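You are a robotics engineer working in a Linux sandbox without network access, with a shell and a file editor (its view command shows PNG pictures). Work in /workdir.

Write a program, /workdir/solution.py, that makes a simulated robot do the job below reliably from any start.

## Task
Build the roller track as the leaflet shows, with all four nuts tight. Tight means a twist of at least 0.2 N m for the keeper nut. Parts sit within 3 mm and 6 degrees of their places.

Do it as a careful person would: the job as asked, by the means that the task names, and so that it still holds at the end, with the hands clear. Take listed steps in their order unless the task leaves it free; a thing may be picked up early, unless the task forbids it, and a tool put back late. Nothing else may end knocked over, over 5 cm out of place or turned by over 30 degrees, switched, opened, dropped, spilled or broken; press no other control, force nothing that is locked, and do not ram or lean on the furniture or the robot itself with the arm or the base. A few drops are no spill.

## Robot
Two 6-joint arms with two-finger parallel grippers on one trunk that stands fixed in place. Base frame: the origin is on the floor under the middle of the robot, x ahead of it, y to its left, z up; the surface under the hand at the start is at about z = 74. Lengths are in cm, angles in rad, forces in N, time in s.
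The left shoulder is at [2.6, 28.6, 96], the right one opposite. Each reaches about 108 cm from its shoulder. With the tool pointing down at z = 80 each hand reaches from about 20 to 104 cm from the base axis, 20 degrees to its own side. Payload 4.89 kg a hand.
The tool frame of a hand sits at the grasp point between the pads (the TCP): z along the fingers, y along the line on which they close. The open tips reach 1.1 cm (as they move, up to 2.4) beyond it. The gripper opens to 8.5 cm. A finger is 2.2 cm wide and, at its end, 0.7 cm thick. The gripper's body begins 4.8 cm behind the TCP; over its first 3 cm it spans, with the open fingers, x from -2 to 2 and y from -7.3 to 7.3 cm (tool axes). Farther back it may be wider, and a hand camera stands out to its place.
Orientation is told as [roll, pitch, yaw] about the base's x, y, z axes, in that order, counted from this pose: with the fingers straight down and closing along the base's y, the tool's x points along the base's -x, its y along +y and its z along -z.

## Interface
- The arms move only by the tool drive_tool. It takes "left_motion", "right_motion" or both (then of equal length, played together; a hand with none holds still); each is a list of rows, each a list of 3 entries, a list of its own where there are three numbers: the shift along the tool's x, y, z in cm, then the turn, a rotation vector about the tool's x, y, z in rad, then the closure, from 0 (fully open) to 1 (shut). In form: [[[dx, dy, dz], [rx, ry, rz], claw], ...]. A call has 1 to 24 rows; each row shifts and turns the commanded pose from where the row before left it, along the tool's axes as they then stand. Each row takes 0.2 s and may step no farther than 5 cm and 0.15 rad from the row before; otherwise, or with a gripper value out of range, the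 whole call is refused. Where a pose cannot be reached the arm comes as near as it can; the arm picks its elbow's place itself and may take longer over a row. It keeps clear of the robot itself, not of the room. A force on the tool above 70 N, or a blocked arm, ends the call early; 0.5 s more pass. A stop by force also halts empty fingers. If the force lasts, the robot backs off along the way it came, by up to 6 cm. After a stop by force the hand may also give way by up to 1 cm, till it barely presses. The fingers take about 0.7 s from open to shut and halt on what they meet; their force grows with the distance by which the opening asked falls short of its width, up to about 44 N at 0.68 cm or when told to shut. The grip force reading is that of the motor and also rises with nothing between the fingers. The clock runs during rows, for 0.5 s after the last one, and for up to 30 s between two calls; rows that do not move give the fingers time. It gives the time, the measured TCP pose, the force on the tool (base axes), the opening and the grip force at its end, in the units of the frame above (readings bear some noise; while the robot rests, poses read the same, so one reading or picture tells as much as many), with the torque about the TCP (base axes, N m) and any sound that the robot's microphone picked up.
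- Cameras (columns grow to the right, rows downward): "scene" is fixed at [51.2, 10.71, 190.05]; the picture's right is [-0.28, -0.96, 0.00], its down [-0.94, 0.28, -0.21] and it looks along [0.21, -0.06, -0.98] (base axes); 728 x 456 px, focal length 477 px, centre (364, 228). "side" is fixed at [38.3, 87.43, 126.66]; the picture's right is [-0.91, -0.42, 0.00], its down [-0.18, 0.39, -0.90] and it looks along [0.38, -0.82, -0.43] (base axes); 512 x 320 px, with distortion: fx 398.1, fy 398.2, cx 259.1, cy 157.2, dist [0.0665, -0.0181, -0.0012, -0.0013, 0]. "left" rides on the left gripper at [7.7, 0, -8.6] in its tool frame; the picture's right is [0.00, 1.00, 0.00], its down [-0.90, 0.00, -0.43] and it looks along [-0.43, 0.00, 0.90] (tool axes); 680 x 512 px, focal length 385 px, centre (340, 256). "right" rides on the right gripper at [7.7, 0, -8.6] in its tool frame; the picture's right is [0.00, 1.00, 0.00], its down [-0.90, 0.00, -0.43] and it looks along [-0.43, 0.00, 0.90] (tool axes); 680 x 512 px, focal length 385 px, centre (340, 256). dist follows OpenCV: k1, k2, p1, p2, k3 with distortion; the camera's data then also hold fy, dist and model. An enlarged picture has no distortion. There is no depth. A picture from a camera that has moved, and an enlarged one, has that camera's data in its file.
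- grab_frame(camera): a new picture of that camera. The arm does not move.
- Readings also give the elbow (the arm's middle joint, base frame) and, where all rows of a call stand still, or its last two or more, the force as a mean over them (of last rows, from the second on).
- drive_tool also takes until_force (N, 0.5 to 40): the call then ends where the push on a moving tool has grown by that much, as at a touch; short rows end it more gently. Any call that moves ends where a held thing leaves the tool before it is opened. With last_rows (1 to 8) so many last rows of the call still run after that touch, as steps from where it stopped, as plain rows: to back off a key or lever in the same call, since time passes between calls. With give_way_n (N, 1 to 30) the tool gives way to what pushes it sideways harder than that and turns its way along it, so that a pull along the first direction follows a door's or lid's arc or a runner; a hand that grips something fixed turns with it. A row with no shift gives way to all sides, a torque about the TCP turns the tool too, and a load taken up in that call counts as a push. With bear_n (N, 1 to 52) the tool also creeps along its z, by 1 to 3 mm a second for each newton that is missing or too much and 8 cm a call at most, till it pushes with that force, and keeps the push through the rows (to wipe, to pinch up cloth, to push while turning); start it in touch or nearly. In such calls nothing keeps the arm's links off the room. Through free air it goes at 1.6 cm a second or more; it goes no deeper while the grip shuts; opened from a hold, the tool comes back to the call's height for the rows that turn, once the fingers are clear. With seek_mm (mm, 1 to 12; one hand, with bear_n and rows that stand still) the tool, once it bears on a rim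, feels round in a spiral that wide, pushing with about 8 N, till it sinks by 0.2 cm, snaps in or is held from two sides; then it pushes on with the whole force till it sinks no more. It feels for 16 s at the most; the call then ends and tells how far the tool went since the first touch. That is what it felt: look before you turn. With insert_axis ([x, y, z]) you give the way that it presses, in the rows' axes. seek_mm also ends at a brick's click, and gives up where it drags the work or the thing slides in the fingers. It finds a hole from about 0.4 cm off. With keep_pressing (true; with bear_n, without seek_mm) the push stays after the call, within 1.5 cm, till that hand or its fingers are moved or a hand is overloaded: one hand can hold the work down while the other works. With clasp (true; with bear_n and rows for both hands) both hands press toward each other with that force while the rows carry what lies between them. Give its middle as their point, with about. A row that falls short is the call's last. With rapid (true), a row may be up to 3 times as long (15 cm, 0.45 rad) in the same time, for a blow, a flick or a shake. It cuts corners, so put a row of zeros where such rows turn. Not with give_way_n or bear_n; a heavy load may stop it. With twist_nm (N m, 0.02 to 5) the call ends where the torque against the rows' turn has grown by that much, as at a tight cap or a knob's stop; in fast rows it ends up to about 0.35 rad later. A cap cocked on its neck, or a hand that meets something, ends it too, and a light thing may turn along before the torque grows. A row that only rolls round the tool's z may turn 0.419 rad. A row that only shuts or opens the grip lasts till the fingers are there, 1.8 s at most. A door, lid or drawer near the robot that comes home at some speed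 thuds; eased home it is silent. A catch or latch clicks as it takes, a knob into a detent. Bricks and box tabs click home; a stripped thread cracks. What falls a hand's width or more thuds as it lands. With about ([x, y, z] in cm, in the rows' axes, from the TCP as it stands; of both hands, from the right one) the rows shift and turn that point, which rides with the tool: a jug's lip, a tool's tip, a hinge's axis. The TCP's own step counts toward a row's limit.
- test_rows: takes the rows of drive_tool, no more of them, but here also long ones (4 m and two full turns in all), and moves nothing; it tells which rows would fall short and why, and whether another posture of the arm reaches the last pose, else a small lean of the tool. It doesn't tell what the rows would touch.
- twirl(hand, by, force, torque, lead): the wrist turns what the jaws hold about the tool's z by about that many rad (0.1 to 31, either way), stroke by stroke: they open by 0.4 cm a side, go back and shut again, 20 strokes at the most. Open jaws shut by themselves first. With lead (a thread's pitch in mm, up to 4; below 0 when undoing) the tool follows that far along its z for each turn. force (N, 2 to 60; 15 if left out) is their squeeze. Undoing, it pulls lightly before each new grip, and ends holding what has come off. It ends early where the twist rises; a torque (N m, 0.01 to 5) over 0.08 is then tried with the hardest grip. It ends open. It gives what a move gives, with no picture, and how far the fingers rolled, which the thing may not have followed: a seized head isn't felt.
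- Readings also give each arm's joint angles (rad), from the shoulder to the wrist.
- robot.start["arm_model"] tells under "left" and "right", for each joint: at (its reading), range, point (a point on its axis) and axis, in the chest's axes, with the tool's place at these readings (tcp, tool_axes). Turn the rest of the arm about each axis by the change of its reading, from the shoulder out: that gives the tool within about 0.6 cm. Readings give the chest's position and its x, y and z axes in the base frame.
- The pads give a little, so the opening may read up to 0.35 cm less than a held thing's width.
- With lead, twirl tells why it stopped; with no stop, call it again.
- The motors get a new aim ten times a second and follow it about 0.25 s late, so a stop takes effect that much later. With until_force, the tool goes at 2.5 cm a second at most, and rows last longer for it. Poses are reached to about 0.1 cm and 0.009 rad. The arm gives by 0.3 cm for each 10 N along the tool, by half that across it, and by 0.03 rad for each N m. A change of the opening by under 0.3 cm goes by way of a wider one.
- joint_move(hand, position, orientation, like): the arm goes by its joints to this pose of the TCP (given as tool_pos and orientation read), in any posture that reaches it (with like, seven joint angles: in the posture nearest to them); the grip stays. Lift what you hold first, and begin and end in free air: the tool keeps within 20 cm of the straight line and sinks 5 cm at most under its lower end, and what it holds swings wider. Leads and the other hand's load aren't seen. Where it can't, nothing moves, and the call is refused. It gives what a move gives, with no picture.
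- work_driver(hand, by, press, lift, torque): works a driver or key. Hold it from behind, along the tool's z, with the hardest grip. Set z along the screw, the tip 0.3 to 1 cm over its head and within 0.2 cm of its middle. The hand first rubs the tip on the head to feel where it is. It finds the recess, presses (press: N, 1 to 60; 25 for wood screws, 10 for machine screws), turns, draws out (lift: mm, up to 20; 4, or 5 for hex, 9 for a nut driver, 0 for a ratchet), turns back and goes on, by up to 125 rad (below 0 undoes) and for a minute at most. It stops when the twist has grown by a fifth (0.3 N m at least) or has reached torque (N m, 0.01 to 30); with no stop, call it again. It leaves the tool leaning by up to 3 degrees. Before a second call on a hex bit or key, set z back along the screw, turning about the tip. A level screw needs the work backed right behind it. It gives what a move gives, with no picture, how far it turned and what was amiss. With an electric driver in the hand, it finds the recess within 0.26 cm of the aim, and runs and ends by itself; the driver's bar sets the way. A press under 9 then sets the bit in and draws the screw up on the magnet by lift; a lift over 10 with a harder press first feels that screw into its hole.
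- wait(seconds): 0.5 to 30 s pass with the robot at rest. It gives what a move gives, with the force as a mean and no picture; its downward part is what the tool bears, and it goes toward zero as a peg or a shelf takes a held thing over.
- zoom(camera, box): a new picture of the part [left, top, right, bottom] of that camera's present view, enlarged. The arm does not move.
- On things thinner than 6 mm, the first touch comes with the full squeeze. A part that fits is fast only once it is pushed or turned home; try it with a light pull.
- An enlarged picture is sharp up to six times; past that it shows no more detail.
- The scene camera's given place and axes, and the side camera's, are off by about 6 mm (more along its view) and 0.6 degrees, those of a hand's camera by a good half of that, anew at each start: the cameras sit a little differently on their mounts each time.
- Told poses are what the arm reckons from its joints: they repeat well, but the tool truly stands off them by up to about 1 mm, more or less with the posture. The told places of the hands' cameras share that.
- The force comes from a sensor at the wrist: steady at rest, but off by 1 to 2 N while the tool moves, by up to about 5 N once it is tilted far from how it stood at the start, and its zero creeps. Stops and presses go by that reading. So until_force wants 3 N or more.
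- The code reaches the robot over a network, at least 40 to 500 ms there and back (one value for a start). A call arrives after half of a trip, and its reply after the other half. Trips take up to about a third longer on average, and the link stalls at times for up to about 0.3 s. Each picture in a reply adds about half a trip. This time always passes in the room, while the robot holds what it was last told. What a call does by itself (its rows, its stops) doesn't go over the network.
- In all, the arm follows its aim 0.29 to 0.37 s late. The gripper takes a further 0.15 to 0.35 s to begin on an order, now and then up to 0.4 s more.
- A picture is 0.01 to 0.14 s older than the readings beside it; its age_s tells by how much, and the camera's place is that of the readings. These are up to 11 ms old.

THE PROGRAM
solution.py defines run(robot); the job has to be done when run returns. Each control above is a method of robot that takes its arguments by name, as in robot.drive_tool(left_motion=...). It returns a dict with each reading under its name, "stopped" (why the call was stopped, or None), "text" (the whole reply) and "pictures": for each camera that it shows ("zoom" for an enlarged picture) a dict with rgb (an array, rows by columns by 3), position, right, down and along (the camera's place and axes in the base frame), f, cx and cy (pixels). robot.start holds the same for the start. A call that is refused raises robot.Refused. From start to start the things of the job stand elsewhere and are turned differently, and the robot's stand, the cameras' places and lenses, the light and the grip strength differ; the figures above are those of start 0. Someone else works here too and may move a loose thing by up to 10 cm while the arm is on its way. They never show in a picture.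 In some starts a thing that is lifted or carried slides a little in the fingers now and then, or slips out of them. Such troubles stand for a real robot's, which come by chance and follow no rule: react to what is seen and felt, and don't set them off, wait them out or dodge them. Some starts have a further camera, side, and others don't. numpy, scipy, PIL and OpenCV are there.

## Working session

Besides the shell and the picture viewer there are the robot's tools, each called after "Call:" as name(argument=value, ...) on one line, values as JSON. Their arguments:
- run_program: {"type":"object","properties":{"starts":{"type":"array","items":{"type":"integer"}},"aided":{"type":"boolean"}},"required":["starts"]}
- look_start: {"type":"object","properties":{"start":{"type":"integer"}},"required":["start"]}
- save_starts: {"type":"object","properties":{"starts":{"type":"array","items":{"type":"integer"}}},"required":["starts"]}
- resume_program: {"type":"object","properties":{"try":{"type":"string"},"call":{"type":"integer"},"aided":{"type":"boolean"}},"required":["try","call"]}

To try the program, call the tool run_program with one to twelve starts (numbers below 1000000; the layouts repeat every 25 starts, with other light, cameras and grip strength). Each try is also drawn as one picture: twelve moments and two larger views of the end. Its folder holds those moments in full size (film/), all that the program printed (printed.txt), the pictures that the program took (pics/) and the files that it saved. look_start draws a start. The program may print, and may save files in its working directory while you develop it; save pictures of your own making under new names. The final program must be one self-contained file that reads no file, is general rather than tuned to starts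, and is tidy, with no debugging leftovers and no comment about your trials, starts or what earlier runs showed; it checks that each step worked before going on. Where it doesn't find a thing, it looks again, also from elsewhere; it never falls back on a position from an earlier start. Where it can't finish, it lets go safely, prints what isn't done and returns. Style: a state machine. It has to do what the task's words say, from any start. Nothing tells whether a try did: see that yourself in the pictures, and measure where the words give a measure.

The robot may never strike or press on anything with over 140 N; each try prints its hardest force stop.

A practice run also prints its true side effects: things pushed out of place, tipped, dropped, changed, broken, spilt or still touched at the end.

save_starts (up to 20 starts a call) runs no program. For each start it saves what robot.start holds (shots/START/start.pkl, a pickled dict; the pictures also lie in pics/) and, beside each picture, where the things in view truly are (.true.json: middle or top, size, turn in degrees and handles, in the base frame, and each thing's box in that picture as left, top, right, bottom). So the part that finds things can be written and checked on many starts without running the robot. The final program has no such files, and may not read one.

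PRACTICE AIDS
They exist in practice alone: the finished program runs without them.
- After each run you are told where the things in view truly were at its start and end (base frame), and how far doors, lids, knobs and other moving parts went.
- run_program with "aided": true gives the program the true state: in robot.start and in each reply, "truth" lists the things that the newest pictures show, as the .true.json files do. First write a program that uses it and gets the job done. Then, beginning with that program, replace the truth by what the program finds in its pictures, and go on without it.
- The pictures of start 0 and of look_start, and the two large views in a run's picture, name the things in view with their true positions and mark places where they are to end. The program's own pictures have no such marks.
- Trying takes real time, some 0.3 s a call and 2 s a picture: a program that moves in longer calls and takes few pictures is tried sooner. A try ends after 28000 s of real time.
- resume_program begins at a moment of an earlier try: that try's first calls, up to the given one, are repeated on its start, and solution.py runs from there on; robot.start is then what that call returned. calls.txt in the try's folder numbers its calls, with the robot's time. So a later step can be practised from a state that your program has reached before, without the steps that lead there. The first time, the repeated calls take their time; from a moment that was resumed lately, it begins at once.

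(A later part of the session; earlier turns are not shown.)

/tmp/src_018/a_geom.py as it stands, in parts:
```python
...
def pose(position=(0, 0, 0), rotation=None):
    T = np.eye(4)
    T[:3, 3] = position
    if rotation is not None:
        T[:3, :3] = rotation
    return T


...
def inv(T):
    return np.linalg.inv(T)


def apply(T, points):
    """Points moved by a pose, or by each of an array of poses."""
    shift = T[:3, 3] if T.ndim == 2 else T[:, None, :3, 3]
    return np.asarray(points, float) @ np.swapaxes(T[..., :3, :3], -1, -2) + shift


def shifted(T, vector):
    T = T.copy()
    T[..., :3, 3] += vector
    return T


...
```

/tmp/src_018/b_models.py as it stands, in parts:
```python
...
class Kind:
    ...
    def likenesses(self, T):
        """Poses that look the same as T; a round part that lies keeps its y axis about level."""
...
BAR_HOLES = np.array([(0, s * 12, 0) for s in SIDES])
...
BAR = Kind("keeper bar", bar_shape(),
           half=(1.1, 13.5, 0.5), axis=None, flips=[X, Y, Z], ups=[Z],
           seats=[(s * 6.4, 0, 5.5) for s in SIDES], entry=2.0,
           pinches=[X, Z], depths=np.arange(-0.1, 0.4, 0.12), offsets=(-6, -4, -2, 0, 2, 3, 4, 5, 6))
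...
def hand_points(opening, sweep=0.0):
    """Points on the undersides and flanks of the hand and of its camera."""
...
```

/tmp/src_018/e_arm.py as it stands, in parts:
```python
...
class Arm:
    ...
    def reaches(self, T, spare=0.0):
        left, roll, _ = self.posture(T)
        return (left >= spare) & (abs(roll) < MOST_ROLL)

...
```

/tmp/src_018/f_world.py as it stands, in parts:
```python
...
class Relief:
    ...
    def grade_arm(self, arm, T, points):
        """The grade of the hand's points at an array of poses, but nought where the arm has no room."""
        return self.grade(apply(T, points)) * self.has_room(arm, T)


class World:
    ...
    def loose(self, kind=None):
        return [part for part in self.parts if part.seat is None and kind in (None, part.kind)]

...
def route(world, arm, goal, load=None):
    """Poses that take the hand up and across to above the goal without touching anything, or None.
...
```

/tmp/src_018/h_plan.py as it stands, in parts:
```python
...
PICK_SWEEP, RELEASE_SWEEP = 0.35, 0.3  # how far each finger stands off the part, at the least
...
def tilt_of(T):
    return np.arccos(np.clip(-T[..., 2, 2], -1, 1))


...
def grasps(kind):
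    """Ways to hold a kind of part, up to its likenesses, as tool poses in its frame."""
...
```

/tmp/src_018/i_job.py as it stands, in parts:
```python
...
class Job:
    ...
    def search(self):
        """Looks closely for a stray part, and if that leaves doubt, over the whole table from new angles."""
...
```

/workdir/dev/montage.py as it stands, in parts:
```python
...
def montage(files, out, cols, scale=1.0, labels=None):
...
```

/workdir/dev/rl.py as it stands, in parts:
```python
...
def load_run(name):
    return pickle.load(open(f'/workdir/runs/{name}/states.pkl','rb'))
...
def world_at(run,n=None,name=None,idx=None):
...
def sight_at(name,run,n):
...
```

View /workdir/dev/m1.png

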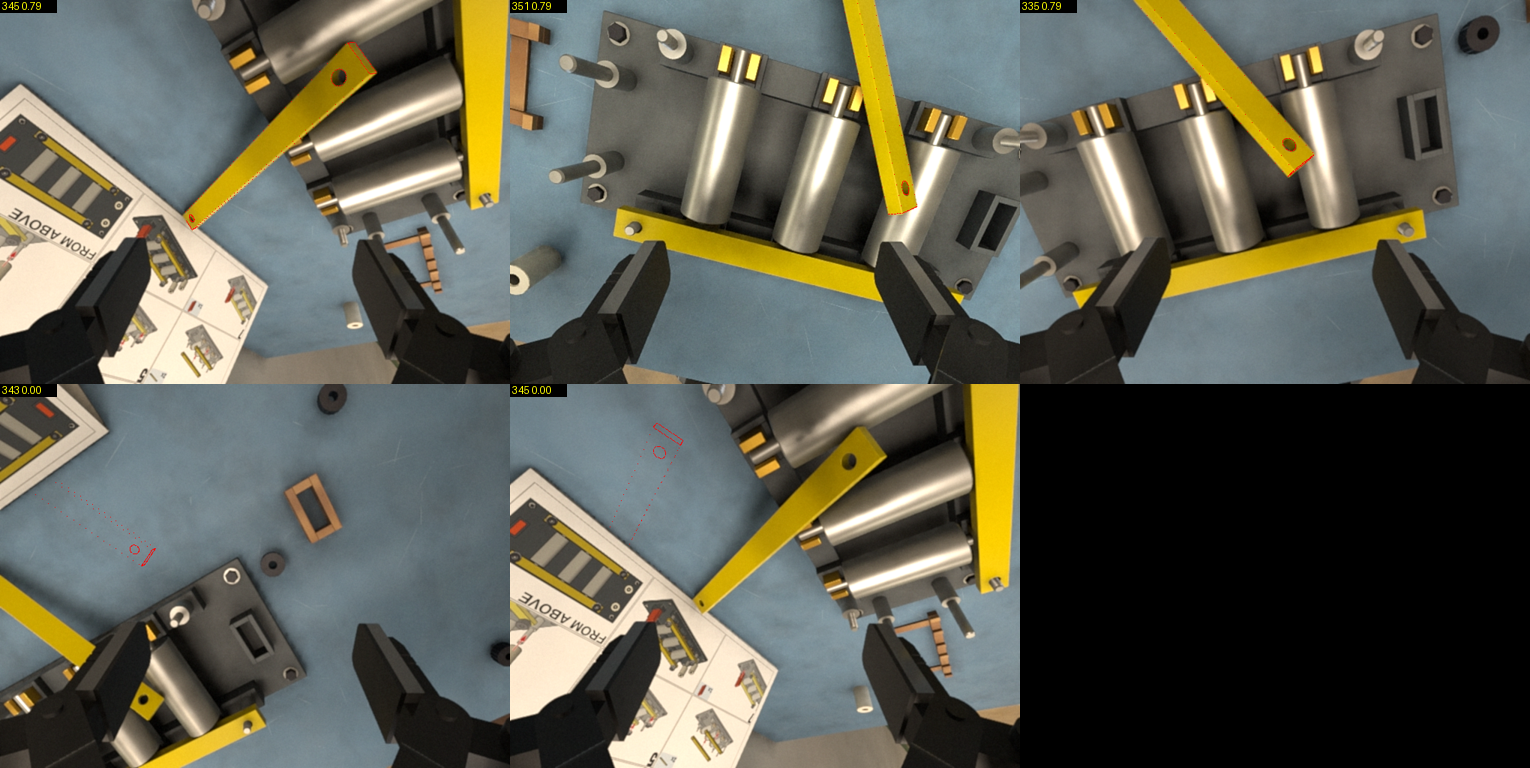

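```bash
cd /workdir/dev; cat > b2.py <<'E'
from rl import *
name='018_start20'
run=load_run(name); S=run['states']
ims=[Image.fromarray(sight_at(name,run,n).rgb).resize((510,384)) for n in (239,257,262)]
montage(ims,'m1.png',3,1,['239','257','262'])
i=[k for k,(n,nm,d) in enumerate(S) if n>=333 and nm=='choose'][0]
w,arms,d=world_at(run,idx=i); P=inv(w.plate)
for a in arms: a.aim=a.home
part=w.loose(BAR)[0]; print(apply(P,part.place),part.pose[2,:3])
relief=w.relief([part]); G=grasps(BAR)
for arm in arms:
    tools=BAR.likenesses(part.pose)[:,None]@G.poses; tools=tools.reshape(-1,4,4); wd=np.tile(G.widths,4)
    tilt,lean=tilt_of(tools),abs(tools[:,2,1]); ok=(tilt<1.1)&(lean<0.8)
    r=ok&arm.reaches(shifted(tools,1.5*Z),0.2)
    for width in set(wd):
        k=r&(wd==width); room=relief.grade_arm(arm,tools[k],hand_points(width,PICK_SWEEP)) if k.any() else np.zeros(0,int)
        print(arm.side,width,(ok&(wd==width)).sum(),k.sum(),np.bincount(room),lean[k].min(initial=9))
# the carry
i=[k for k,(n,nm,d) in enumerate(S) if n==260 and nm=='carry'][0]
w,arms,d=world_at(run,idx=i); side,kn,T,width,pick,room,goal,seat,*_=d['move']; arm=[a for a in arms if a.side==side][0]; arm.aim=pick
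arm.readings[side+'_opening']=2.2
load=apply(inv(d['hold']),BAR.skin[:150]); ps=route(w,arm,goal,load)
for Tt in ps: print(apply(P@Tt@inv(d['hold']),BAR_HOLES).round(1).tolist())
print([(p.kind.name,apply(P,p.place).round(1).tolist()) for p in w.loose()])
E
OPENBLAS_NUM_THREADS=1 timeout 500 python b2.py
```

```text
[11.599  0.349  3.93 ] [0.653 0.224 0.723]
right 1.0 854 157 [157] 0.7233071488358587
right 2.2 872 98 [71  5  7 15] 0.6532530482053615
left 1.0 854 607 [577   8  11  11] 0.7233071488358587
left 2.2 872 0 [] 9.0
[[-8.9, -42.1, 2.5], [15.1, -42.1, 2.6]]
[[-8.9, -42.1, 4.6], [15.1, -42.1, 4.6]]
[[-8.9, -42.1, 6.6], [15.1, -42.1, 6.7]]
[[-8.9, -42.1, 6.6], [15.1, -42.1, 6.7]]
[[-8.4, -40.2, 6.8], [15.5, -37.6, 6.4]]
[[-7.7, -38.4, 6.3], [15.7, -33.1, 5.5]]
[[-6.9, -36.5, 6.5], [15.7, -28.7, 5.4]]
[[-6.0, -34.6, 6.8], [15.6, -24.3, 5.3]]
[[-5.1, -32.7, 6.9], [15.2, -20.0, 5.3]]
[[-4.0, -30.7, 8.9], [14.7, -15.8, 7.1]]
[[-2.9, -28.7, 10.9], [14.0, -11.7, 9.1]]
[[-1.7, -26.6, 10.9], [13.2, -7.8, 9.1]]
[[-0.4, -24.4, 10.8], [12.2, -4.0, 9.2]]
[[0.9, -22.1, 10.8], [11.2, -0.4, 9.3]]
[[2.3, -19.7, 10.7], [10.0, 3.0, 9.5]]
[[3.6, -17.2, 10.6], [8.8, 6.2, 9.8]]
[[5.0, -14.6, 10.4], [7.6, 9.2, 10.0]]
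[[6.5, -12.0, 10.3], [6.3, 12.0, 10.3]]
[[6.5, -12.0, 10.3], [6.3, 12.0, 10.3]]
[('length stop', [-1.2, -49.8, 3.8]), ('guide roller', [-14.9, 21.9, 2.0]), ('guide roller', [13.2, 42.8, 2.0]), ('keeper nut', [5.5, -21.8, 0.7]), ('keeper nut', [-16.6, -39.8, 0.7]), ('keeper nut', [-14.5, -28.5, 0.7]), ('keeper nut', [16.5, -34.1, 0.7]), ('keeper bar', [-12.8, 0.3, 3.4])]
```

View /workdir/dev/m1.png

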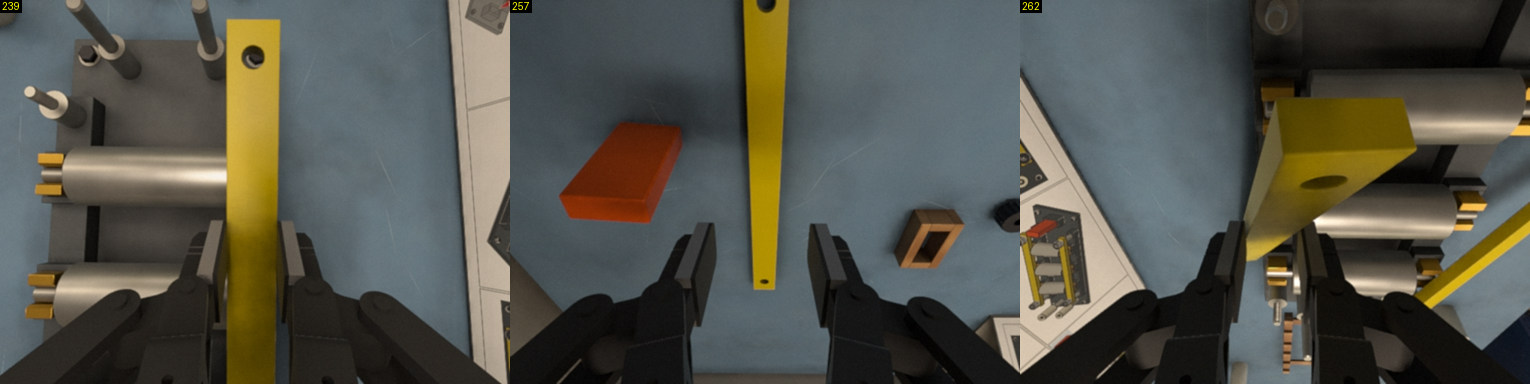

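```bash
cd /workdir/dev; cat > b3.py <<'E'
import re,glob,collections,numpy as np
rows=[]
for f in sorted(glob.glob('/workdir/runs/01[1-9]_*/trace.txt')):
    name=f.split('/')[-2]; L=open(f).read().split('\n'); cur=None
    slips=sum('slipped out' in l for l in L)-sum('DROP' in l for l in L)
    for l in L:
        m=re.search(r'\] approach keeper bar .* -> (\w+) (\w+) cost .* w ([\d.]+) .* tilt (\d+)/(\d+) hold \[(.*)\]',l)
        if m: cur=dict(name=name,seat=m[1],w=float(m[3]),hold=[float(x) for x in m[6].split(',')],tilt=m[4]+'/'+m[5],carried=False,slips=slips); continue
        if '] approach' in l: cur=None
        if cur is None: continue
        if '] carry' in l: cur['carried']=True
        if 'DROP' in l: cur=None; continue
        m=re.search(r'held keeper bar ([\d.]+) shift \[(.*)\] turn \[(.*)\]',l)
        if m and cur['carried']:
            cur.update(merit=float(m[1]),turn=float(m[3].split(',')[1]),shift=[float(x) for x in m[2].split(',')]); rows.append(cur); cur=None
        elif 'slipped out' in l and cur['carried']: cur.update(merit=-1,turn=0,shift=None); rows.append(cur); cur=None
by=collections.defaultdict(list)
for r in rows: by[r['name']].append(r)
for n,rs in by.items():
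    print(n[1:3]+n[9:],f"s{rs[0]['slips']}",' '.join(f"[{abs(r['hold'][1]):.0f}{'z' if r['w']<2 else ''} "+('SLIP' if r['merit']<0 else f"{r['turn']*100:.0f}"+('?' if r['merit']<0.5 else ''))+']' for r in rs),end=' | ')
E
python b3.py
```

```text
1158 s0 [4 1] [4 -0] | 1161 s6 [5 SLIP] [5 -1] [4 SLIP] [4 0] | 1175 s0 [5 -0] [5 0] | 1177 s0 [4 0] [5 0] [4 0] | 1179 s2 [4 -1] [4 SLIP] [4 0] [4 0] | 1182 s2 [5 -0] [4 2] | 1189 s4 [4 -0] [5 -0] | 1192 s0 [4 0] [4 0] | 1193 s0 [5 -0] [4 -0] | 1194 s0 [4 -0] [4 -0] | 1375 s0 [7 40] [5 -0] [4 -0] | 1392 s0 [4 0] [4 2] | 1475 s1 [7 SLIP] | 16131 s0 [4 -0] [4 -0] | 16134 s1 [0z -0] [4 0] [5 0] | 16135 s0 [4 -0] | 16138 s4 [4 0] [4 0] | 16139 s4 [4 -0] [4 SLIP] [4 -0] | 16140 s1 [5 -0] [4 -5] | 16142 s0 [4 -0] [4 0] | 17150 s0 [5 -1] [3z -0] [4z -0] [4 -0] | 17153 s1 [5 -0] [4 -0] | 17156 s2 [4 -0] [4 8] [4 7] | 17159 s0 [4 -0] [5 -0] | 17160 s0 [4 -0] [4 -0] | 17164 s4 [4 7] [6 SLIP] [5 SLIP] [5 SLIP] [4 0] [4 SLIP] [6z -14] [4 0] [4 -1] [4 -0] | 17167 s0 [4 0] [4 -0] | 17169 s9 [4 -0] [4 14] [4 0] | 1820 s3 [4 7] [5 SLIP] [3 18] [5 -0?] [4 -0] [4 -0] | 18206 s1 [4 -0] [4 -0] | 18208 s4 [4 1] [4 -0] | 1821 s0 [4 0] [5 -0] [4 0] | 18215 s2 [4 5] [5 -0] [4 0] | 18216 s0 [5 0] [4 0] | 18217 s1 [4 -0] [4 0] | 1822 s0 [4 -0] [5 -1] [4 0] | 1823 s0 [4 -0] [4 -0] | 1824 s2 [5 SLIP] [5 0] [4 15] | 
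```

```bash
cd /workdir/dev; cat drop.py; cat x2.py; cat trace.py | head -130
```

```text
from dry import *
def dropped(n,kind,rng):
    w,arms=make(n)
    for k in KINDS[:KINDS.index(kind)+1]:
        ps=[p for p in w.parts if p.kind is k]; seats=rng.permutation(len(k.seats))
        m=len(ps) if k is not kind else len(ps)-1
        for p,s in zip(ps[:m],seats): p.seat=int(s); p.pose=w.seat_pose(k,s)
    part=w.loose(kind)[0]; rel=w.relief([part])
    for _ in range(3000):
        rest=kind.rests[rng.integers(len(kind.rests))]
        c=np.array([rng.uniform(-16,12),rng.uniform(-34,44),0])
        T=w.plate@pose(c,rot(rng.uniform(0,6.28)*Z))@rest
        if kind.is_long: T=w.plate@pose(c*(1,0.5,1),rot(rng.normal()*0.4*Z))@rest
        T=rel.lay(kind,shifted(T,10*Z))
        if overlaps(kind,T,w.bodies([part])): continue
        if not kind.is_long:
            P=apply(T,kind.skin*0.7); h=rel.headroom(P,0)-P[:,2]
            if np.ptp(h)>0.15 or w.height(T[:3,3])>9: continue
        P=apply(T,kind.skin)
        if any((sh.distance(apply(inv(B),P))<-0.06).any() for sh,B in w.bodies([part])): continue
        if min(sh.distance(apply(inv(B),P)).min() for sh,B in w.bodies([part]))>1.0: continue
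        part.pose=T; return w,arms,part
if __name__=='__main__':
    kind=KINDS[int(sys.argv[1])]; bad=0; N=int(sys.argv[2])
    for seed in range(N):
        rng=np.random.default_rng(seed); w,arms,part=dropped(int(rng.integers(20)),kind,rng)
        L0=inv(w.plate)@part.pose; t0=time.time(); out=dry(w,arms,[kind])
        fail=any('NO PLAN' in o or 'NOROUTE' in o for o in out); bad+=fail
        if fail or len(out)>3: print(seed,L0[:3,3].round(1),'up',L0[2,:3].round(1),'x',L0[:3,0].round(1),' | '.join(out)[:150],f'{time.time()-t0:.0f}s',flush=True)
    print(kind.name,'failed',bad,'of',N)

_carry=Job.carry
_drops=collections.Counter(); _rng=[]
_P={BLOCK:(0.25,2),ROLLER:(0.3,1),BAR:(0.6,4),NUT:(0.5,3),GUIDE:(0.6,2),STOP:(0.6,2)}
def carry(self):
    if not _rng: _rng.append(np.random.default_rng(int(abs(self.readings['right_tool_pos'][0]+self.world.plate[0,3])*1e4)))
    rng=_rng[0]; move=self.move; kind=move.part.kind; arm=move.arm
    if rng.random()<_P[kind][0] and _drops[kind]<_P[kind][1]:
        poses=route(self.world,arm,self.target@self.hold,apply(inv(self.hold),kind.skin[:150]))
        if poses and len(poses)>6:
            for o in self.arms:
                if o is not arm: self.park(o)
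            k=int(rng.integers(3,len(poses)+1)); _drops[kind]+=1
            if k>18: arm.drive(poses[:k-10]); poses=poses[k-10:]; k=10
            poses=(poses+[poses[-1]]*4)[:k+3]; rows=[]
            for i,T in enumerate(poses):
                step,arm.aim=inv(arm.aim)@T,T
                rows.append([step[:3,3].tolist(),rotvec(step).tolist(),1.0 if i<k-1 else 1-(move.width+1.5)/8.5])
            arm.take_in(self.robot.drive_tool(**{arm.side+'_motion':rows}),False)
            arm.set_fingers(0); log('    DROP',kind.name,_f(apply(inv(self.world.plate),arm.tool[:3,3]),0))
            return self.slipped()
    return _carry(self)
Job.carry=carry


# ---- development wrapper ----
import pickle, time, os, traceback
_LOG = open('trace.txt', 'w')
def _f(v, n=2): return np.round(np.asarray(v, float), n).tolist()
def log(*a):
    print(*a, file=_LOG); _LOG.flush()
class _Spy:
    def __init__(s, robot): s.r = robot; s.n = 0; s.start = robot.start; s.Refused = robot.Refused
    def __getattr__(s, name):
        fn = getattr(s.r, name)
        def call(**k):
            s.n += 1
            r = fn(**k)
            _replies.append((name, k, {a: (b if a != 'pictures' else {c: {x: y for x, y in p.items() if x != 'rgb'} for c, p in b.items()}) for a, b in r.items() if a not in ('text', 'truth')}))
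            if name in ('grab_frame', 'zoom'):
                _truths[s.n] = r.get('truth')
                log(f'  #{s.n} {name} {k}'); return r
            side = k.get('hand') or ('left' if 'left_motion' in k else 'right')
            rows = k.get(side + '_motion', [])
            o = {a: (b if a != 'insert_axis' and a != 'about' else _f(b)) for a, b in k.items() if 'motion' not in a}
            extra = {a: b for a, b in r.items() if not a.startswith(('left', 'right', 'chest')) and a not in ('clock', 'stopped', 'text', 'pictures', 'truth')}
            log(f"  #{s.n} {name} {side[0]} rows {len(rows)} claw {round(rows[-1][2], 2) if rows else ''} {o} t={r.get('clock')} pos {r.get(side + '_tool_pos')} F {r.get(side + '_ft_force')} M {r.get(side + '_torque')} op {r.get(side + '_opening')} {r['stopped'] or ''} {extra or ''}")
            return r
        return call
_looks = []; _truths = {}; _replies = []
_look = Arm.look
def _look2(self):
    s = _look(self)
    _looks.append((self.robot.n, self.side, s.tool, self.mount, self.tint, self.opening, s.f, s.centre)); s.n = self.robot.n
    return s
Arm.look = _look2
_held = fit_held
def fit_held(kind, hold, sight, others):
    m, T = _held(kind, hold, sight, others)
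    E = sight.tool @ inv(hold); R = sight.tool[:3, :3]
    log('    held', kind.name, round(m, 2), 'shift', _f(R.T @ (T[:3, 3] - E[:3, 3]), 3), 'turn', _f(R.T @ rotvec(T @ inv(E)), 3))
    _events.append(('held', sight.n, kind.name, T, E))
    tr = _truths.get(sight.n) or []
    tr = tr.get('things', []) if isinstance(tr, dict) else tr
    tr = [t for t in tr if t['name'] == kind.name and norm(np.array(t['centre']) - T[:3, 3]) < 3]
    if tr: log('    truth-fit', _f(R.T @ (np.array(tr[0]['centre']) - T[:3, 3])), 'truth-expected', _f(R.T @ (np.array(tr[0]['centre']) - E[:3, 3])), 'tilt', tr[0]['tilt'])
    return m, T
_events = []
_rec = recognise
def recognise(world, part, sights):
    b = part.pose; ok = _rec(world, part, sights); o = world.bodies([part])
    log('    recognise', part.kind.name, ok, _f(part.place), 'moved', _f(part.kind.apart(b, part.pose), 3), 'merit', round(credibility(world, part.kind, part.pose, clearest(sights, part.kind, part.pose, o, 3), o), 2))
    _events.append(('rec', sights[0].n, part.kind.name, part.pose, b))
    return ok
_exs = examine_seat
def examine_seat(world, kind, seat, sights, without=()):
    m, T = _exs(world, kind, seat, sights, without)
    log('    seat', kind.name, seat, round(m, 2), _f(apply(inv(world.seat_pose(kind, seat)), T[:3, 3])))
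    return m, T
_home = Arm.home_in
def _home2(self, T, *a):
    e0 = T[:3, 3] - self.tool[:3, 3]; r = _home(self, T, *a)
    log('    home_in', _f(e0, 3), '->', _f(T[:3, 3] - self.tool[:3, 3], 3), _f(rotvec(T @ inv(self.tool)), 4)); return r
Arm.home_in = _home2
_ins = Job.insert
def insert(self):
    r = _ins(self); log(f'    inserted, left {self.height_left():.2f}'); return r
Job.insert = insert
def _note(self, text):
    log(f"* {self.readings['clock']:.0f} {text}")
    if ':' in text: _issues.append(f"{self.readings['clock']:.0f} {text}")
_issues = []
Job.note = _note
def _dump(job):
    w = job.world
    return dict(plate=w.plate, leaflet=w.leaflet, parts=[(p.kind.name, p.pose, p.seat, 0) for p in w.parts], studs=[p.stud for p in w.parts], target=job.target, counts=(job.inspected, job.stray and job.stray.place, job.tries), shifts=[p.shifts for p in w.parts], arms=[(a.side, a.mount, a.tint, a.home, a.keep_off, a.claw) for a in job.arms], hold=job.hold,
                move=job.move and (job.move.arm.side, job.move.part.kind.name, job.move.part.pose, *job.move[3:]), goal=getattr(job, 'goal', None))
def _restore(job, d):
    K = {k.name: k for k in KINDS}; w = job.world
    w.plate, w.leaflet = d['plate'], d['leaflet']
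    for name, T, seat, failures in d['parts']:
        p = Part(K[name], T); p.seat = seat; p.failures = failures; w.parts.append(p)
    for a, v in zip(job.arms, d['arms']): _, a.mount, a.tint, a.home, a.keep_off, a.claw = v
    job.hold, job.goal, job.target = d['hold'], d['goal'], d['target']; job.inspected, hint, job.tries = d['counts']; job.stray = None if hint is None else Part(K[d['move'][1]], pose(hint))
    for p, v in zip(w.parts, d['studs']): p.stud = v
    if d['move']:
        side, name, T, *rest = d['move']
        part = next((p for p in w.parts if p.kind.name == name and np.allclose(p.pose, T)), None) or Part(K[name], T)
        job.move = Move(0, next(a for a in job.arms if a.side == side), part, *rest[:5])
RESUME = None
STOP_AT = None
def run(robot):
    spy = _Spy(robot); states = []
    if RESUME:
        past = pickle.load(open(f'/workdir/runs/{RESUME[0]}/states.pkl', 'rb'))
        name, d = [(name, d) for n, name, d in past['states'] if n == RESUME[1]][0]
        spy.start = {**past['start'], **{k: v for k, v in robot.start.items() if k != 'pictures'}}; spy.n = RESUME[1]
    job = Job(spy); state = job.locate
    if RESUME:
        _restore(job, d); state = getattr(job, name)
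    try:
        while state:
            m = job.move
            log(f'[{spy.n}] {state.__name__}' + (f' {m.part.kind.name} {_f(m.part.place, 1)} -> {m.seat} {m.arm.side} cost {m.cost:.1f} w {m.width} room {m.room} tilt {math.degrees(math.acos(min(1, -m.pick[2, 2]))):.0f}/{math.degrees(math.acos(min(1, -m.goal[2, 2]))):.0f} hold {_f(job.hold[:3, 3])}' if state.__name__ == 'approach' else ''))
            states.append((spy.n, state.__name__, _dump(job)))
            if STOP_AT and STOP_AT(job, state.__name__): break
            state = state()
    except Exception:
        log(traceback.format_exc()); print(traceback.format_exc()[-600:])
    pickle.dump(dict(states=states, replies=_replies, looks=_looks, truths=_truths, events=_events, start={k: v for k, v in spy.start.items()}), open('states.pkl', 'wb'))
    print('; '.join(i for i in _issues if 'slipped' not in i)[:330], '| slips', sum('slipped' in i for i in _issues))
    print('clock', job.readings['clock'], 'calls', spy.n, 'placed', sum(p.seat is not None for p in job.world.parts))
    import resource; log('MB', resource.getrusage(resource.RUSAGE_SELF).ru_maxrss // 1000, 'cpu', time.process_time())
```

```bash
cd /workdir; ls; wc -l src/*.py; cat src/h_plan.py
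```

```text
build.sh
dev
pics
runs
shots
solution.py
src
start0
   192 src/a_geom.py
   219 src/b_models.py
   216 src/c_sight.py
   120 src/d_find.py
   145 src/e_arm.py
   222 src/f_world.py
   404 src/g_spot.py
   304 src/h_plan.py
   477 src/i_job.py
  2299 total


# ----------------------------------------------------------------------------------------------
# Choosing what to take, how to hold it and where to put it.
# ----------------------------------------------------------------------------------------------

PICK_SWEEP, RELEASE_SWEEP = 0.35, 0.3  # how far each finger stands off the part, at the least
HOVER = 0.35  # how far above its entry a part is lined up
NUT_TILT = 0.14  # how far the hand may tilt while it turns a nut
DRAGGED = 0.0  # the width of the grip that stands for dragging a part under the shut fingers
Move = collections.namedtuple("Move", "cost arm part width pick room goal seat")
Grasps = collections.namedtuple("Grasps", "poses widths costs")
Holds = collections.namedtuple("Holds", "cost tool room")


def tilt_of(T):
    return np.arccos(np.clip(-T[..., 2, 2], -1, 1))


def is_in_close_view(points):
    """Which points in the tool's frame the hand's camera sees from about straight on."""
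    local = apply(inv(MOUNT), points)
    return abs(local[:, 1] / local[:, 2] + 0.35) < 0.18


@functools.lru_cache(None)
def grasps(kind):
    """Ways to hold a kind of part, up to its likenesses, as tool poses in its frame."""
    pad = np.array([(x, 0, z) for x in np.arange(-1.05, 1.1, 0.1) for z in np.arange(-3.55, -0.1, 0.1)])
    length = np.eye(3)[kind.half.argmax()]
    steepest = 45 if kind.is_long else 90 if kind in (GUIDE, STOP) else 180
    angles = np.r_[-steepest:steepest + 1:7.5, (-5, -2.5, 2.5, 5) if kind is NUT else ()]
    found = []
    ways = [(pinch, rot(angle * pinch) @ -(X if pinch is Z else Z))
            for pinch in kind.pinches for angle in np.radians([0] if kind.axis == pinch.argmax() else angles)]
    for pinch, ahead in ways:
        R = np.array([np.cross(pinch, ahead), pinch, ahead]).T
        width, face = 2 * kind.half @ pinch, (kind.shape.high @ pinch - 0.02) * Y
        for depth, offset in itertools.product(kind.depths, kind.offsets):
            is_for_turning_over = kind is NUT and offset != 0
            if is_for_turning_over and not 0.5 < ahead @ Z < 0.9:
                continue
            tip = depth * R[:, 2] + offset * length
            contact = (pad + face) @ R.T + tip
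            contact = contact[kind.shape.distance(contact) < 0.02]
            G = pose(tip - finger_tip(width) * R[:, 2], R)
            x, _, z = apply(inv(G), kind.skin).T
            if len(contact) > (24 if is_for_turning_over else 35) and not (z < -4.2 - 3 * ramp(abs(x), 2.5, 5)).any():
                lever = norm(contact.mean(0) * (1 - pinch))
                is_blind = kind is BAR and not is_in_close_view(apply(inv(G), BAR_HOLES)).any()
                found.append((G, width, math.log(500 / len(contact)) + 0.25 * lever + 0.02 * lever ** 2 + 2.5 * is_blind))
    return Grasps(*[np.array(column) for column in zip(*found)])


def holds(relief, arm, kind, T, sweep, rise=1.5, among=slice(None), ways=None):
    """For each grasp, the best way for an arm to hold a part at T with it, and to lift it by so much."""
    poses, widths, _ = ways or grasps(kind)
    tools = kind.likenesses(T)[:, None] @ poses
    tilt, lean = tilt_of(tools), abs(tools[..., 2, 1])
    possible = np.zeros(tilt.shape, bool)
    possible[:, among] = True
    possible &= (tilt < 1.1) & (lean < 0.6)
    possible[possible] = arm.reaches(shifted(tools[possible], rise * Z), 0.2)
    spare, roll, _ = arm.posture(tools[possible])
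    strain = np.where(possible, 2 * tilt + 2 * tilt ** 2 + 2 * lean, np.inf)
    strain[possible] += 0.05 * abs(roll) + ramp(abs(roll), 2.4, 3) + 0.4 * ramp(spare, 2.5, 0.5)
    strain[possible] += arm.distrust(tools[possible])
    every = np.arange(len(poses))
    found = Holds(np.full(len(poses), np.inf), tools[0].copy(), np.zeros(len(poses), int))
    for choice, width in itertools.product(strain.argsort(0), set(widths)):
        k = every[(strain[choice, every] < found.cost) & (widths == width)]
        if len(k):
            room = relief.grade_arm(arm, tools[choice[k], k], hand_points(width, sweep))
            room *= relief.has_room(arm, arm.within_reach(shifted(tools[choice[k], k], (CRUISE + 1) * Z)))
            cost = strain[choice[k], k] + np.array([np.inf, 1.2, 0.3, 0])[room]
            better = cost < found.cost[k]
            k = k[better]
            found.cost[k], found.tool[k], found.room[k] = cost[better], tools[choice[k], k], room[better]
    return found


def cheapest(moves):
    return min((move for move in moves if move and np.isfinite(move.cost)), key=lambda move: move.cost, default=None)


def is_by_plate(points):
    return is_over_plate(points, 4).any()


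def gets_shut_in(world, arms, part):
    """Whether a part would be hard to pick up once the seats that may come before its own are filled."""
    if not is_by_plate(apply(inv(world.plate) @ part.pose, part.kind.skin)):
        return False
    built = [Part(kind, world.plate @ seat) for kind in KINDS[:KINDS.index(part.kind) + 1] for seat in kind.seats]
    relief = Relief(world.plate, world.fixtures() + [other.body for other in built if not world.are_near(part, other, 0.4)])
    return all(holds(relief, arm, part.kind, part.pose, PICK_SWEEP).room.max() < 2 for arm in arms)


def top_of(part, offset):
    """The middle of a part's top, or of a bar's top so far along it."""
    section = part.kind.shape.corners * (1, part.kind is not BAR, 1)
    return apply(part.pose, offset * Y) + (section @ part.pose[2, :3]).max() * Z


def trail(part, offset, direction, path):
    """Poses of a part that is dragged by a spot; where that is off its middle, the far end trails behind."""
    T, spot = part.pose, top_of(part, offset)
    lead = np.sign(offset) * T[:3, 1] if offset else direction
    angle = math.atan2(np.cross(lead, direction)[2], lead @ direction)
    turns = angle - 2 * np.arctan(math.tan(angle / 2) * np.exp(-path / (abs(offset) + BAR.half[1])))
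    return np.array([pose(spot + gone * direction, rot(a * Z)) @ shifted(T, -spot) for gone, a in zip(path, turns)])


def remembered(method):
    """Makes a planner's method work out each answer only once."""
    def recall(self, *arguments):
        if (method, arguments) not in self.memory:
            self.memory[method, arguments] = method(self, *arguments)
        return self.memory[method, arguments]
    return recall


class Planner:
    """Plans the next move of a part of one kind, in the world as it stands, without some of its parts."""

    def __init__(self, world, arms, kind, without=()):
        self.world, self.arms, self.kind, self.without = world, arms, kind, list(without)
        self.grasps = grasps(kind)
        self.memory = {}

    @remembered
    def relief(self, part):
        return self.world.relief([part, *self.without])

    @remembered
    def picks(self, arm, part):
        """Holds of a part where it lies, unless another lies on it."""
        relief = self.relief(part)
        found = holds(relief, arm, self.kind, part.pose, PICK_SWEEP)
        is_buried = relief.lay(self.kind, part.pose)[2, 3] > part.place[2] + 1.2 and any(
            other.place[2] > part.place[2] and self.world.are_near(part, other, 0.5)
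            for other in self.world.loose() if other not in [part, *self.without])
        return found._replace(cost=found.cost + (np.inf if is_buried else 0))

    @remembered
    def puts(self, arm, seat):
        """Holds of a part in a seat, unless something lies over it."""
        world, kind = self.world, self.kind
        goal = world.seat_pose(kind, seat)
        found = holds(self.relief(None), arm, kind, goal, RELEASE_SWEEP, kind.entry + HOVER)
        loose = Relief(world.plate, [part.body for part in world.loose() if part not in self.without])
        extra = np.inf if loose.headroom(apply(goal, kind.skin), 1).min() < 0 else 0
        if kind is NUT:
            extra += np.where(tilt_of(found.tool) < NUT_TILT, 8 * tilt_of(found.tool), np.inf)
        return found._replace(cost=found.cost + extra)

    def move(self, arm, part, puts, seat, extra=0.0):
        """The best move that takes a part and ends in one of the given holds."""
        picks = self.picks(arm, part)
        cost = picks.cost + self.grasps.costs + puts.cost + extra
        k = cost.argmin()
        cost = cost[k] + 0.005 * norm(picks.tool[k, :3, 3] - puts.tool[k, :3, 3]) + 0.2 * self.arms.index(arm)
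        return Move(cost, arm, part, self.grasps.widths[k], picks.tool[k], picks.room[k], puts.tool[k], seat)

    def direct(self, parts, seats):
        """A move straight to a seat; the hardest seat comes first, while there is a choice of parts."""
        moves = [cheapest(self.move(arm, part, self.puts(arm, seat), seat) for arm in self.arms for part in parts)
                 for seat in seats]
        return max(filter(None, moves), key=lambda move: move.cost, default=None)

    def spots(self, part, towards, rest):
        """Some spots on the free table, the handiest first, each as a list of poses that rest there."""
        world, kind, relief = self.world, self.kind, self.relief(part)
        cells = np.array([(x, y, 0) for x in np.arange(-21, 18, 3.0) for y in np.arange(-48, 49, 3.0)])
        places = apply(world.plate, cells)
        reach = np.array([norm((places - arm.base)[:, :2]) for arm in self.arms]).max(0)
        cost = 0.3 * norm(places - part.place) + norm(places - towards) + 3 * np.maximum(reach - 84, 0)
        cost += np.maximum(12 - relief.edge_gap(places), 0)
        yaws = np.arange(0, kind.yaws(rest).max() + 0.01, np.pi / 4)
        ring = np.array([rot(angle * Z)[0] for angle in np.arange(12) * np.pi / 6])
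        used = []
        for k in np.argsort(cost):
            if len(used) < 24 and all(norm(cells[k] - cell) > 5 for cell in used):
                poses = []
                for T in [pose(cells[k], rot(yaw * Z)) @ rest for yaw in yaws]:
                    outline = apply(T, kind.skin[:100]) * (1, 1, 0)
                    rim = apply(world.plate, np.vstack([outline, *(outline + 3 * ring[:, None])]))
                    if relief.edge_gap(rim).min() > 0 and relief.headroom(rim, 2).min() > -0.05 and not is_by_plate(outline):
                        poses.append(world.plate @ T)
                if poses:
                    used.append(cells[k])
                    yield poses

    def relay(self, part, seats, rest):
        """A move to a spot on the table, from where the part can go on to one of the seats, if any are given."""
        onward = [(arm, self.puts(arm, seat).cost + self.grasps.costs) for arm in self.arms for seat in seats]
        takers = {arm: np.isfinite(self.picks(arm, part).cost) for arm in self.arms}
        if not any(map(np.any, takers.values())) or (seats and not any(np.isfinite(c).any() for _, c in onward)):
            return None
        towards = self.world.seat_pose(self.kind, seats[0])[:3, 3] if seats else part.place
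        hold_at = functools.partial(holds, self.relief(part), kind=self.kind, sweep=PICK_SWEEP)
        moves = []
        for poses in self.spots(part, towards, rest):
            for T in poses:
                later = min([(cost + hold_at(arm, T=T, among=np.isfinite(cost)).cost).min() for arm, cost in onward],
                            default=0.0)
                if np.isfinite(later):
                    moves += [self.move(arm, part, hold_at(arm, T=T, among=among), None, later)
                              for arm, among in takers.items()]
            if sum(np.isfinite(move.cost) for move in moves) >= 4:
                break
        return cheapest(moves)

    def drag(self, part):
        """A move that draws a part along under the shut fingers, to where it can be picked up."""
        kind, relief = self.kind, self.relief(part)
        core = kind.skin[:200] * (1 - 0.33 / kind.half)
        is_rolling = kind.axis is not None and not kind.is_upright_round(part.pose)
        moves = []
        for offset, angle in itertools.product((0, -6, 6, -11, 11) if kind is BAR else (0,), np.arange(16) * np.pi / 8):
            direction = self.world.plate[:3, :3] @ rot(angle * Z)[0]
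            risk = 3 * norm(np.cross(direction, part.pose[:3, kind.axis])) if is_rolling else 0
            for length in (1.5, 2, 2.5, 3, 4, 5.5, 8, 11, 16, 22):
                path = np.arange(0.5, length + 0.1, 0.5)
                poses = trail(part, offset, direction, path)
                points = apply(poses, core)
                is_open = relief.headroom(points, 0).min() > 0 and relief.edge_gap(points[-1]).min() > 0
                move = self.stroke(part, offset, path[:, None] * direction) if is_open else None
                if move is None:
                    break
                picks = [holds(relief, arm, kind, relief.lay(kind, poses[-1]), PICK_SWEEP) for arm in self.arms]
                later = min((found.cost + self.grasps.costs).min() for found in picks)
                moves.append(move._replace(cost=move.cost + later + risk + 0.25 * length))
                if max(found.room.max() for found in picks) == 3:
                    break
        return cheapest(moves)

    @remembered
    def presses(self, arm, part, offset):
        """The best tool poses that put the shut fingers' lowest edge on a part's top, and their costs."""
        tilts = [0 * Z] + [tilt * rot(k * np.pi / 4 * Z)[0] for tilt in (0.06, 0.13, 0.25, 0.4, 0.6, 0.8) for k in range(8)]
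        turns = self.world.plate[:3, :3] @ [rot(tilt) @ rot(k * np.pi / 8 * Z) @ DOWN for tilt in tilts for k in range(16)]
        edges = np.clip(-5 * turns[:, 2], -1, 1) * (1.1, 0.7, 0) + finger_tip(0) * Z
        tools = np.array([pose(top_of(part, offset) - R @ edge, R) for R, edge in zip(turns, edges)])
        cost = 3 * tilt_of(tools) + 0.1 * abs(arm.posture(tools)[1]) + arm.distrust(tools)
        cost += sum(self.tightness(arm, part, shifted(tools, rise * Z)) for rise in (0, 1))
        cost[~self.relief(part).has_room(arm, arm.within_reach(shifted(tools, CRUISE * Z)))] = np.inf
        keep = np.argsort(cost)[:min(40, np.isfinite(cost).sum())]
        return tools[keep], cost[keep]

    def tightness(self, arm, part, tools):
        """A cost for how little room the shut hand has at each of an array of poses."""
        room = self.relief(part).grade_arm(arm, tools, hand_points(DRAGGED)) * arm.reaches(tools, 0.2)
        return np.array([np.inf, 0.5, 0.1, 0])[room]

    def stroke(self, part, offset, shifts):
        """The best move that presses on a part and takes the fingers along a path."""
        moves = []
        for arm in self.arms:
            tools, cost = self.presses(arm, part, offset)
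            if len(tools):
                cost = cost + np.max([self.tightness(arm, part, shifted(tools, shift)) for shift in shifts[::-2]], 0)
                tool = tools[cost.argmin()]
                moves.append(Move(cost.min(), arm, part, DRAGGED, tool, 0, shifted(tool, shifts[-1]), None))
        return cheapest(moves)

    def parking(self, move, hold):
        """A tool pose that has a part on or just over the free table, with the hold that the hand has on it."""
        way = Grasps(hold[None], np.array([move.width]), np.zeros(1))
        for gap, rest in itertools.product((0.2, 0.6, 1.2), self.kind.rests):
            for T in itertools.chain.from_iterable(self.spots(move.part, move.part.place, rest)):
                found = holds(self.relief(move.part), move.arm, self.kind, shifted(T, gap * Z), RELEASE_SWEEP, ways=way)
                if np.isfinite(found.cost[0]):
                    return found.tool[0]
        return None


def candidate_moves(world, arms, kind):
    """Moves towards filling a kind's seats, or None for each way that is barred, in the order of preference."""
    parts, seats = world.loose(kind), world.free_seats(kind)
    for part in parts:
        if part.stud is not None:
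            yield Planner(world, arms, kind, [part]).direct([part], [part.stud])
    parts = [part for part in parts if part.stud is None]
    planner = Planner(world, arms, kind)
    for part in world.loose():
        if part.stud is None and gets_shut_in(world, arms, part):
            yield planner.direct([part], seats) if part.kind is kind else None
            yield Planner(world, arms, part.kind).relay(part, [], part.kind.rests[0])
    yield planner.direct(parts, seats)
    for rest, part in itertools.product(kind.rests, parts):
        yield planner.relay(part, seats, rest)
    sites = parts + [Part(kind, world.seat_pose(kind, seat)) for seat in seats]
    for other in sorted(world.loose(), key=lambda other: (other.shifts, other not in parts, -other.place[2])):
        if other.stud is None and other.shifts < 6 and any(world.are_near(site, other, 4) for site in sites):
            planner = Planner(world, arms, other.kind)
            for rest in other.kind.rests + [TOPPLING_BAR] * (other.kind is BAR):
                yield planner.relay(other, [], rest)
            yield planner.drag(other)


def plan(world, arms, kind):
    """The next move: freeing a part, to a seat, by way of the table, turning a part over, or clearing the way."""
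    return next(filter(None, candidate_moves(world, arms, kind)), None)
```

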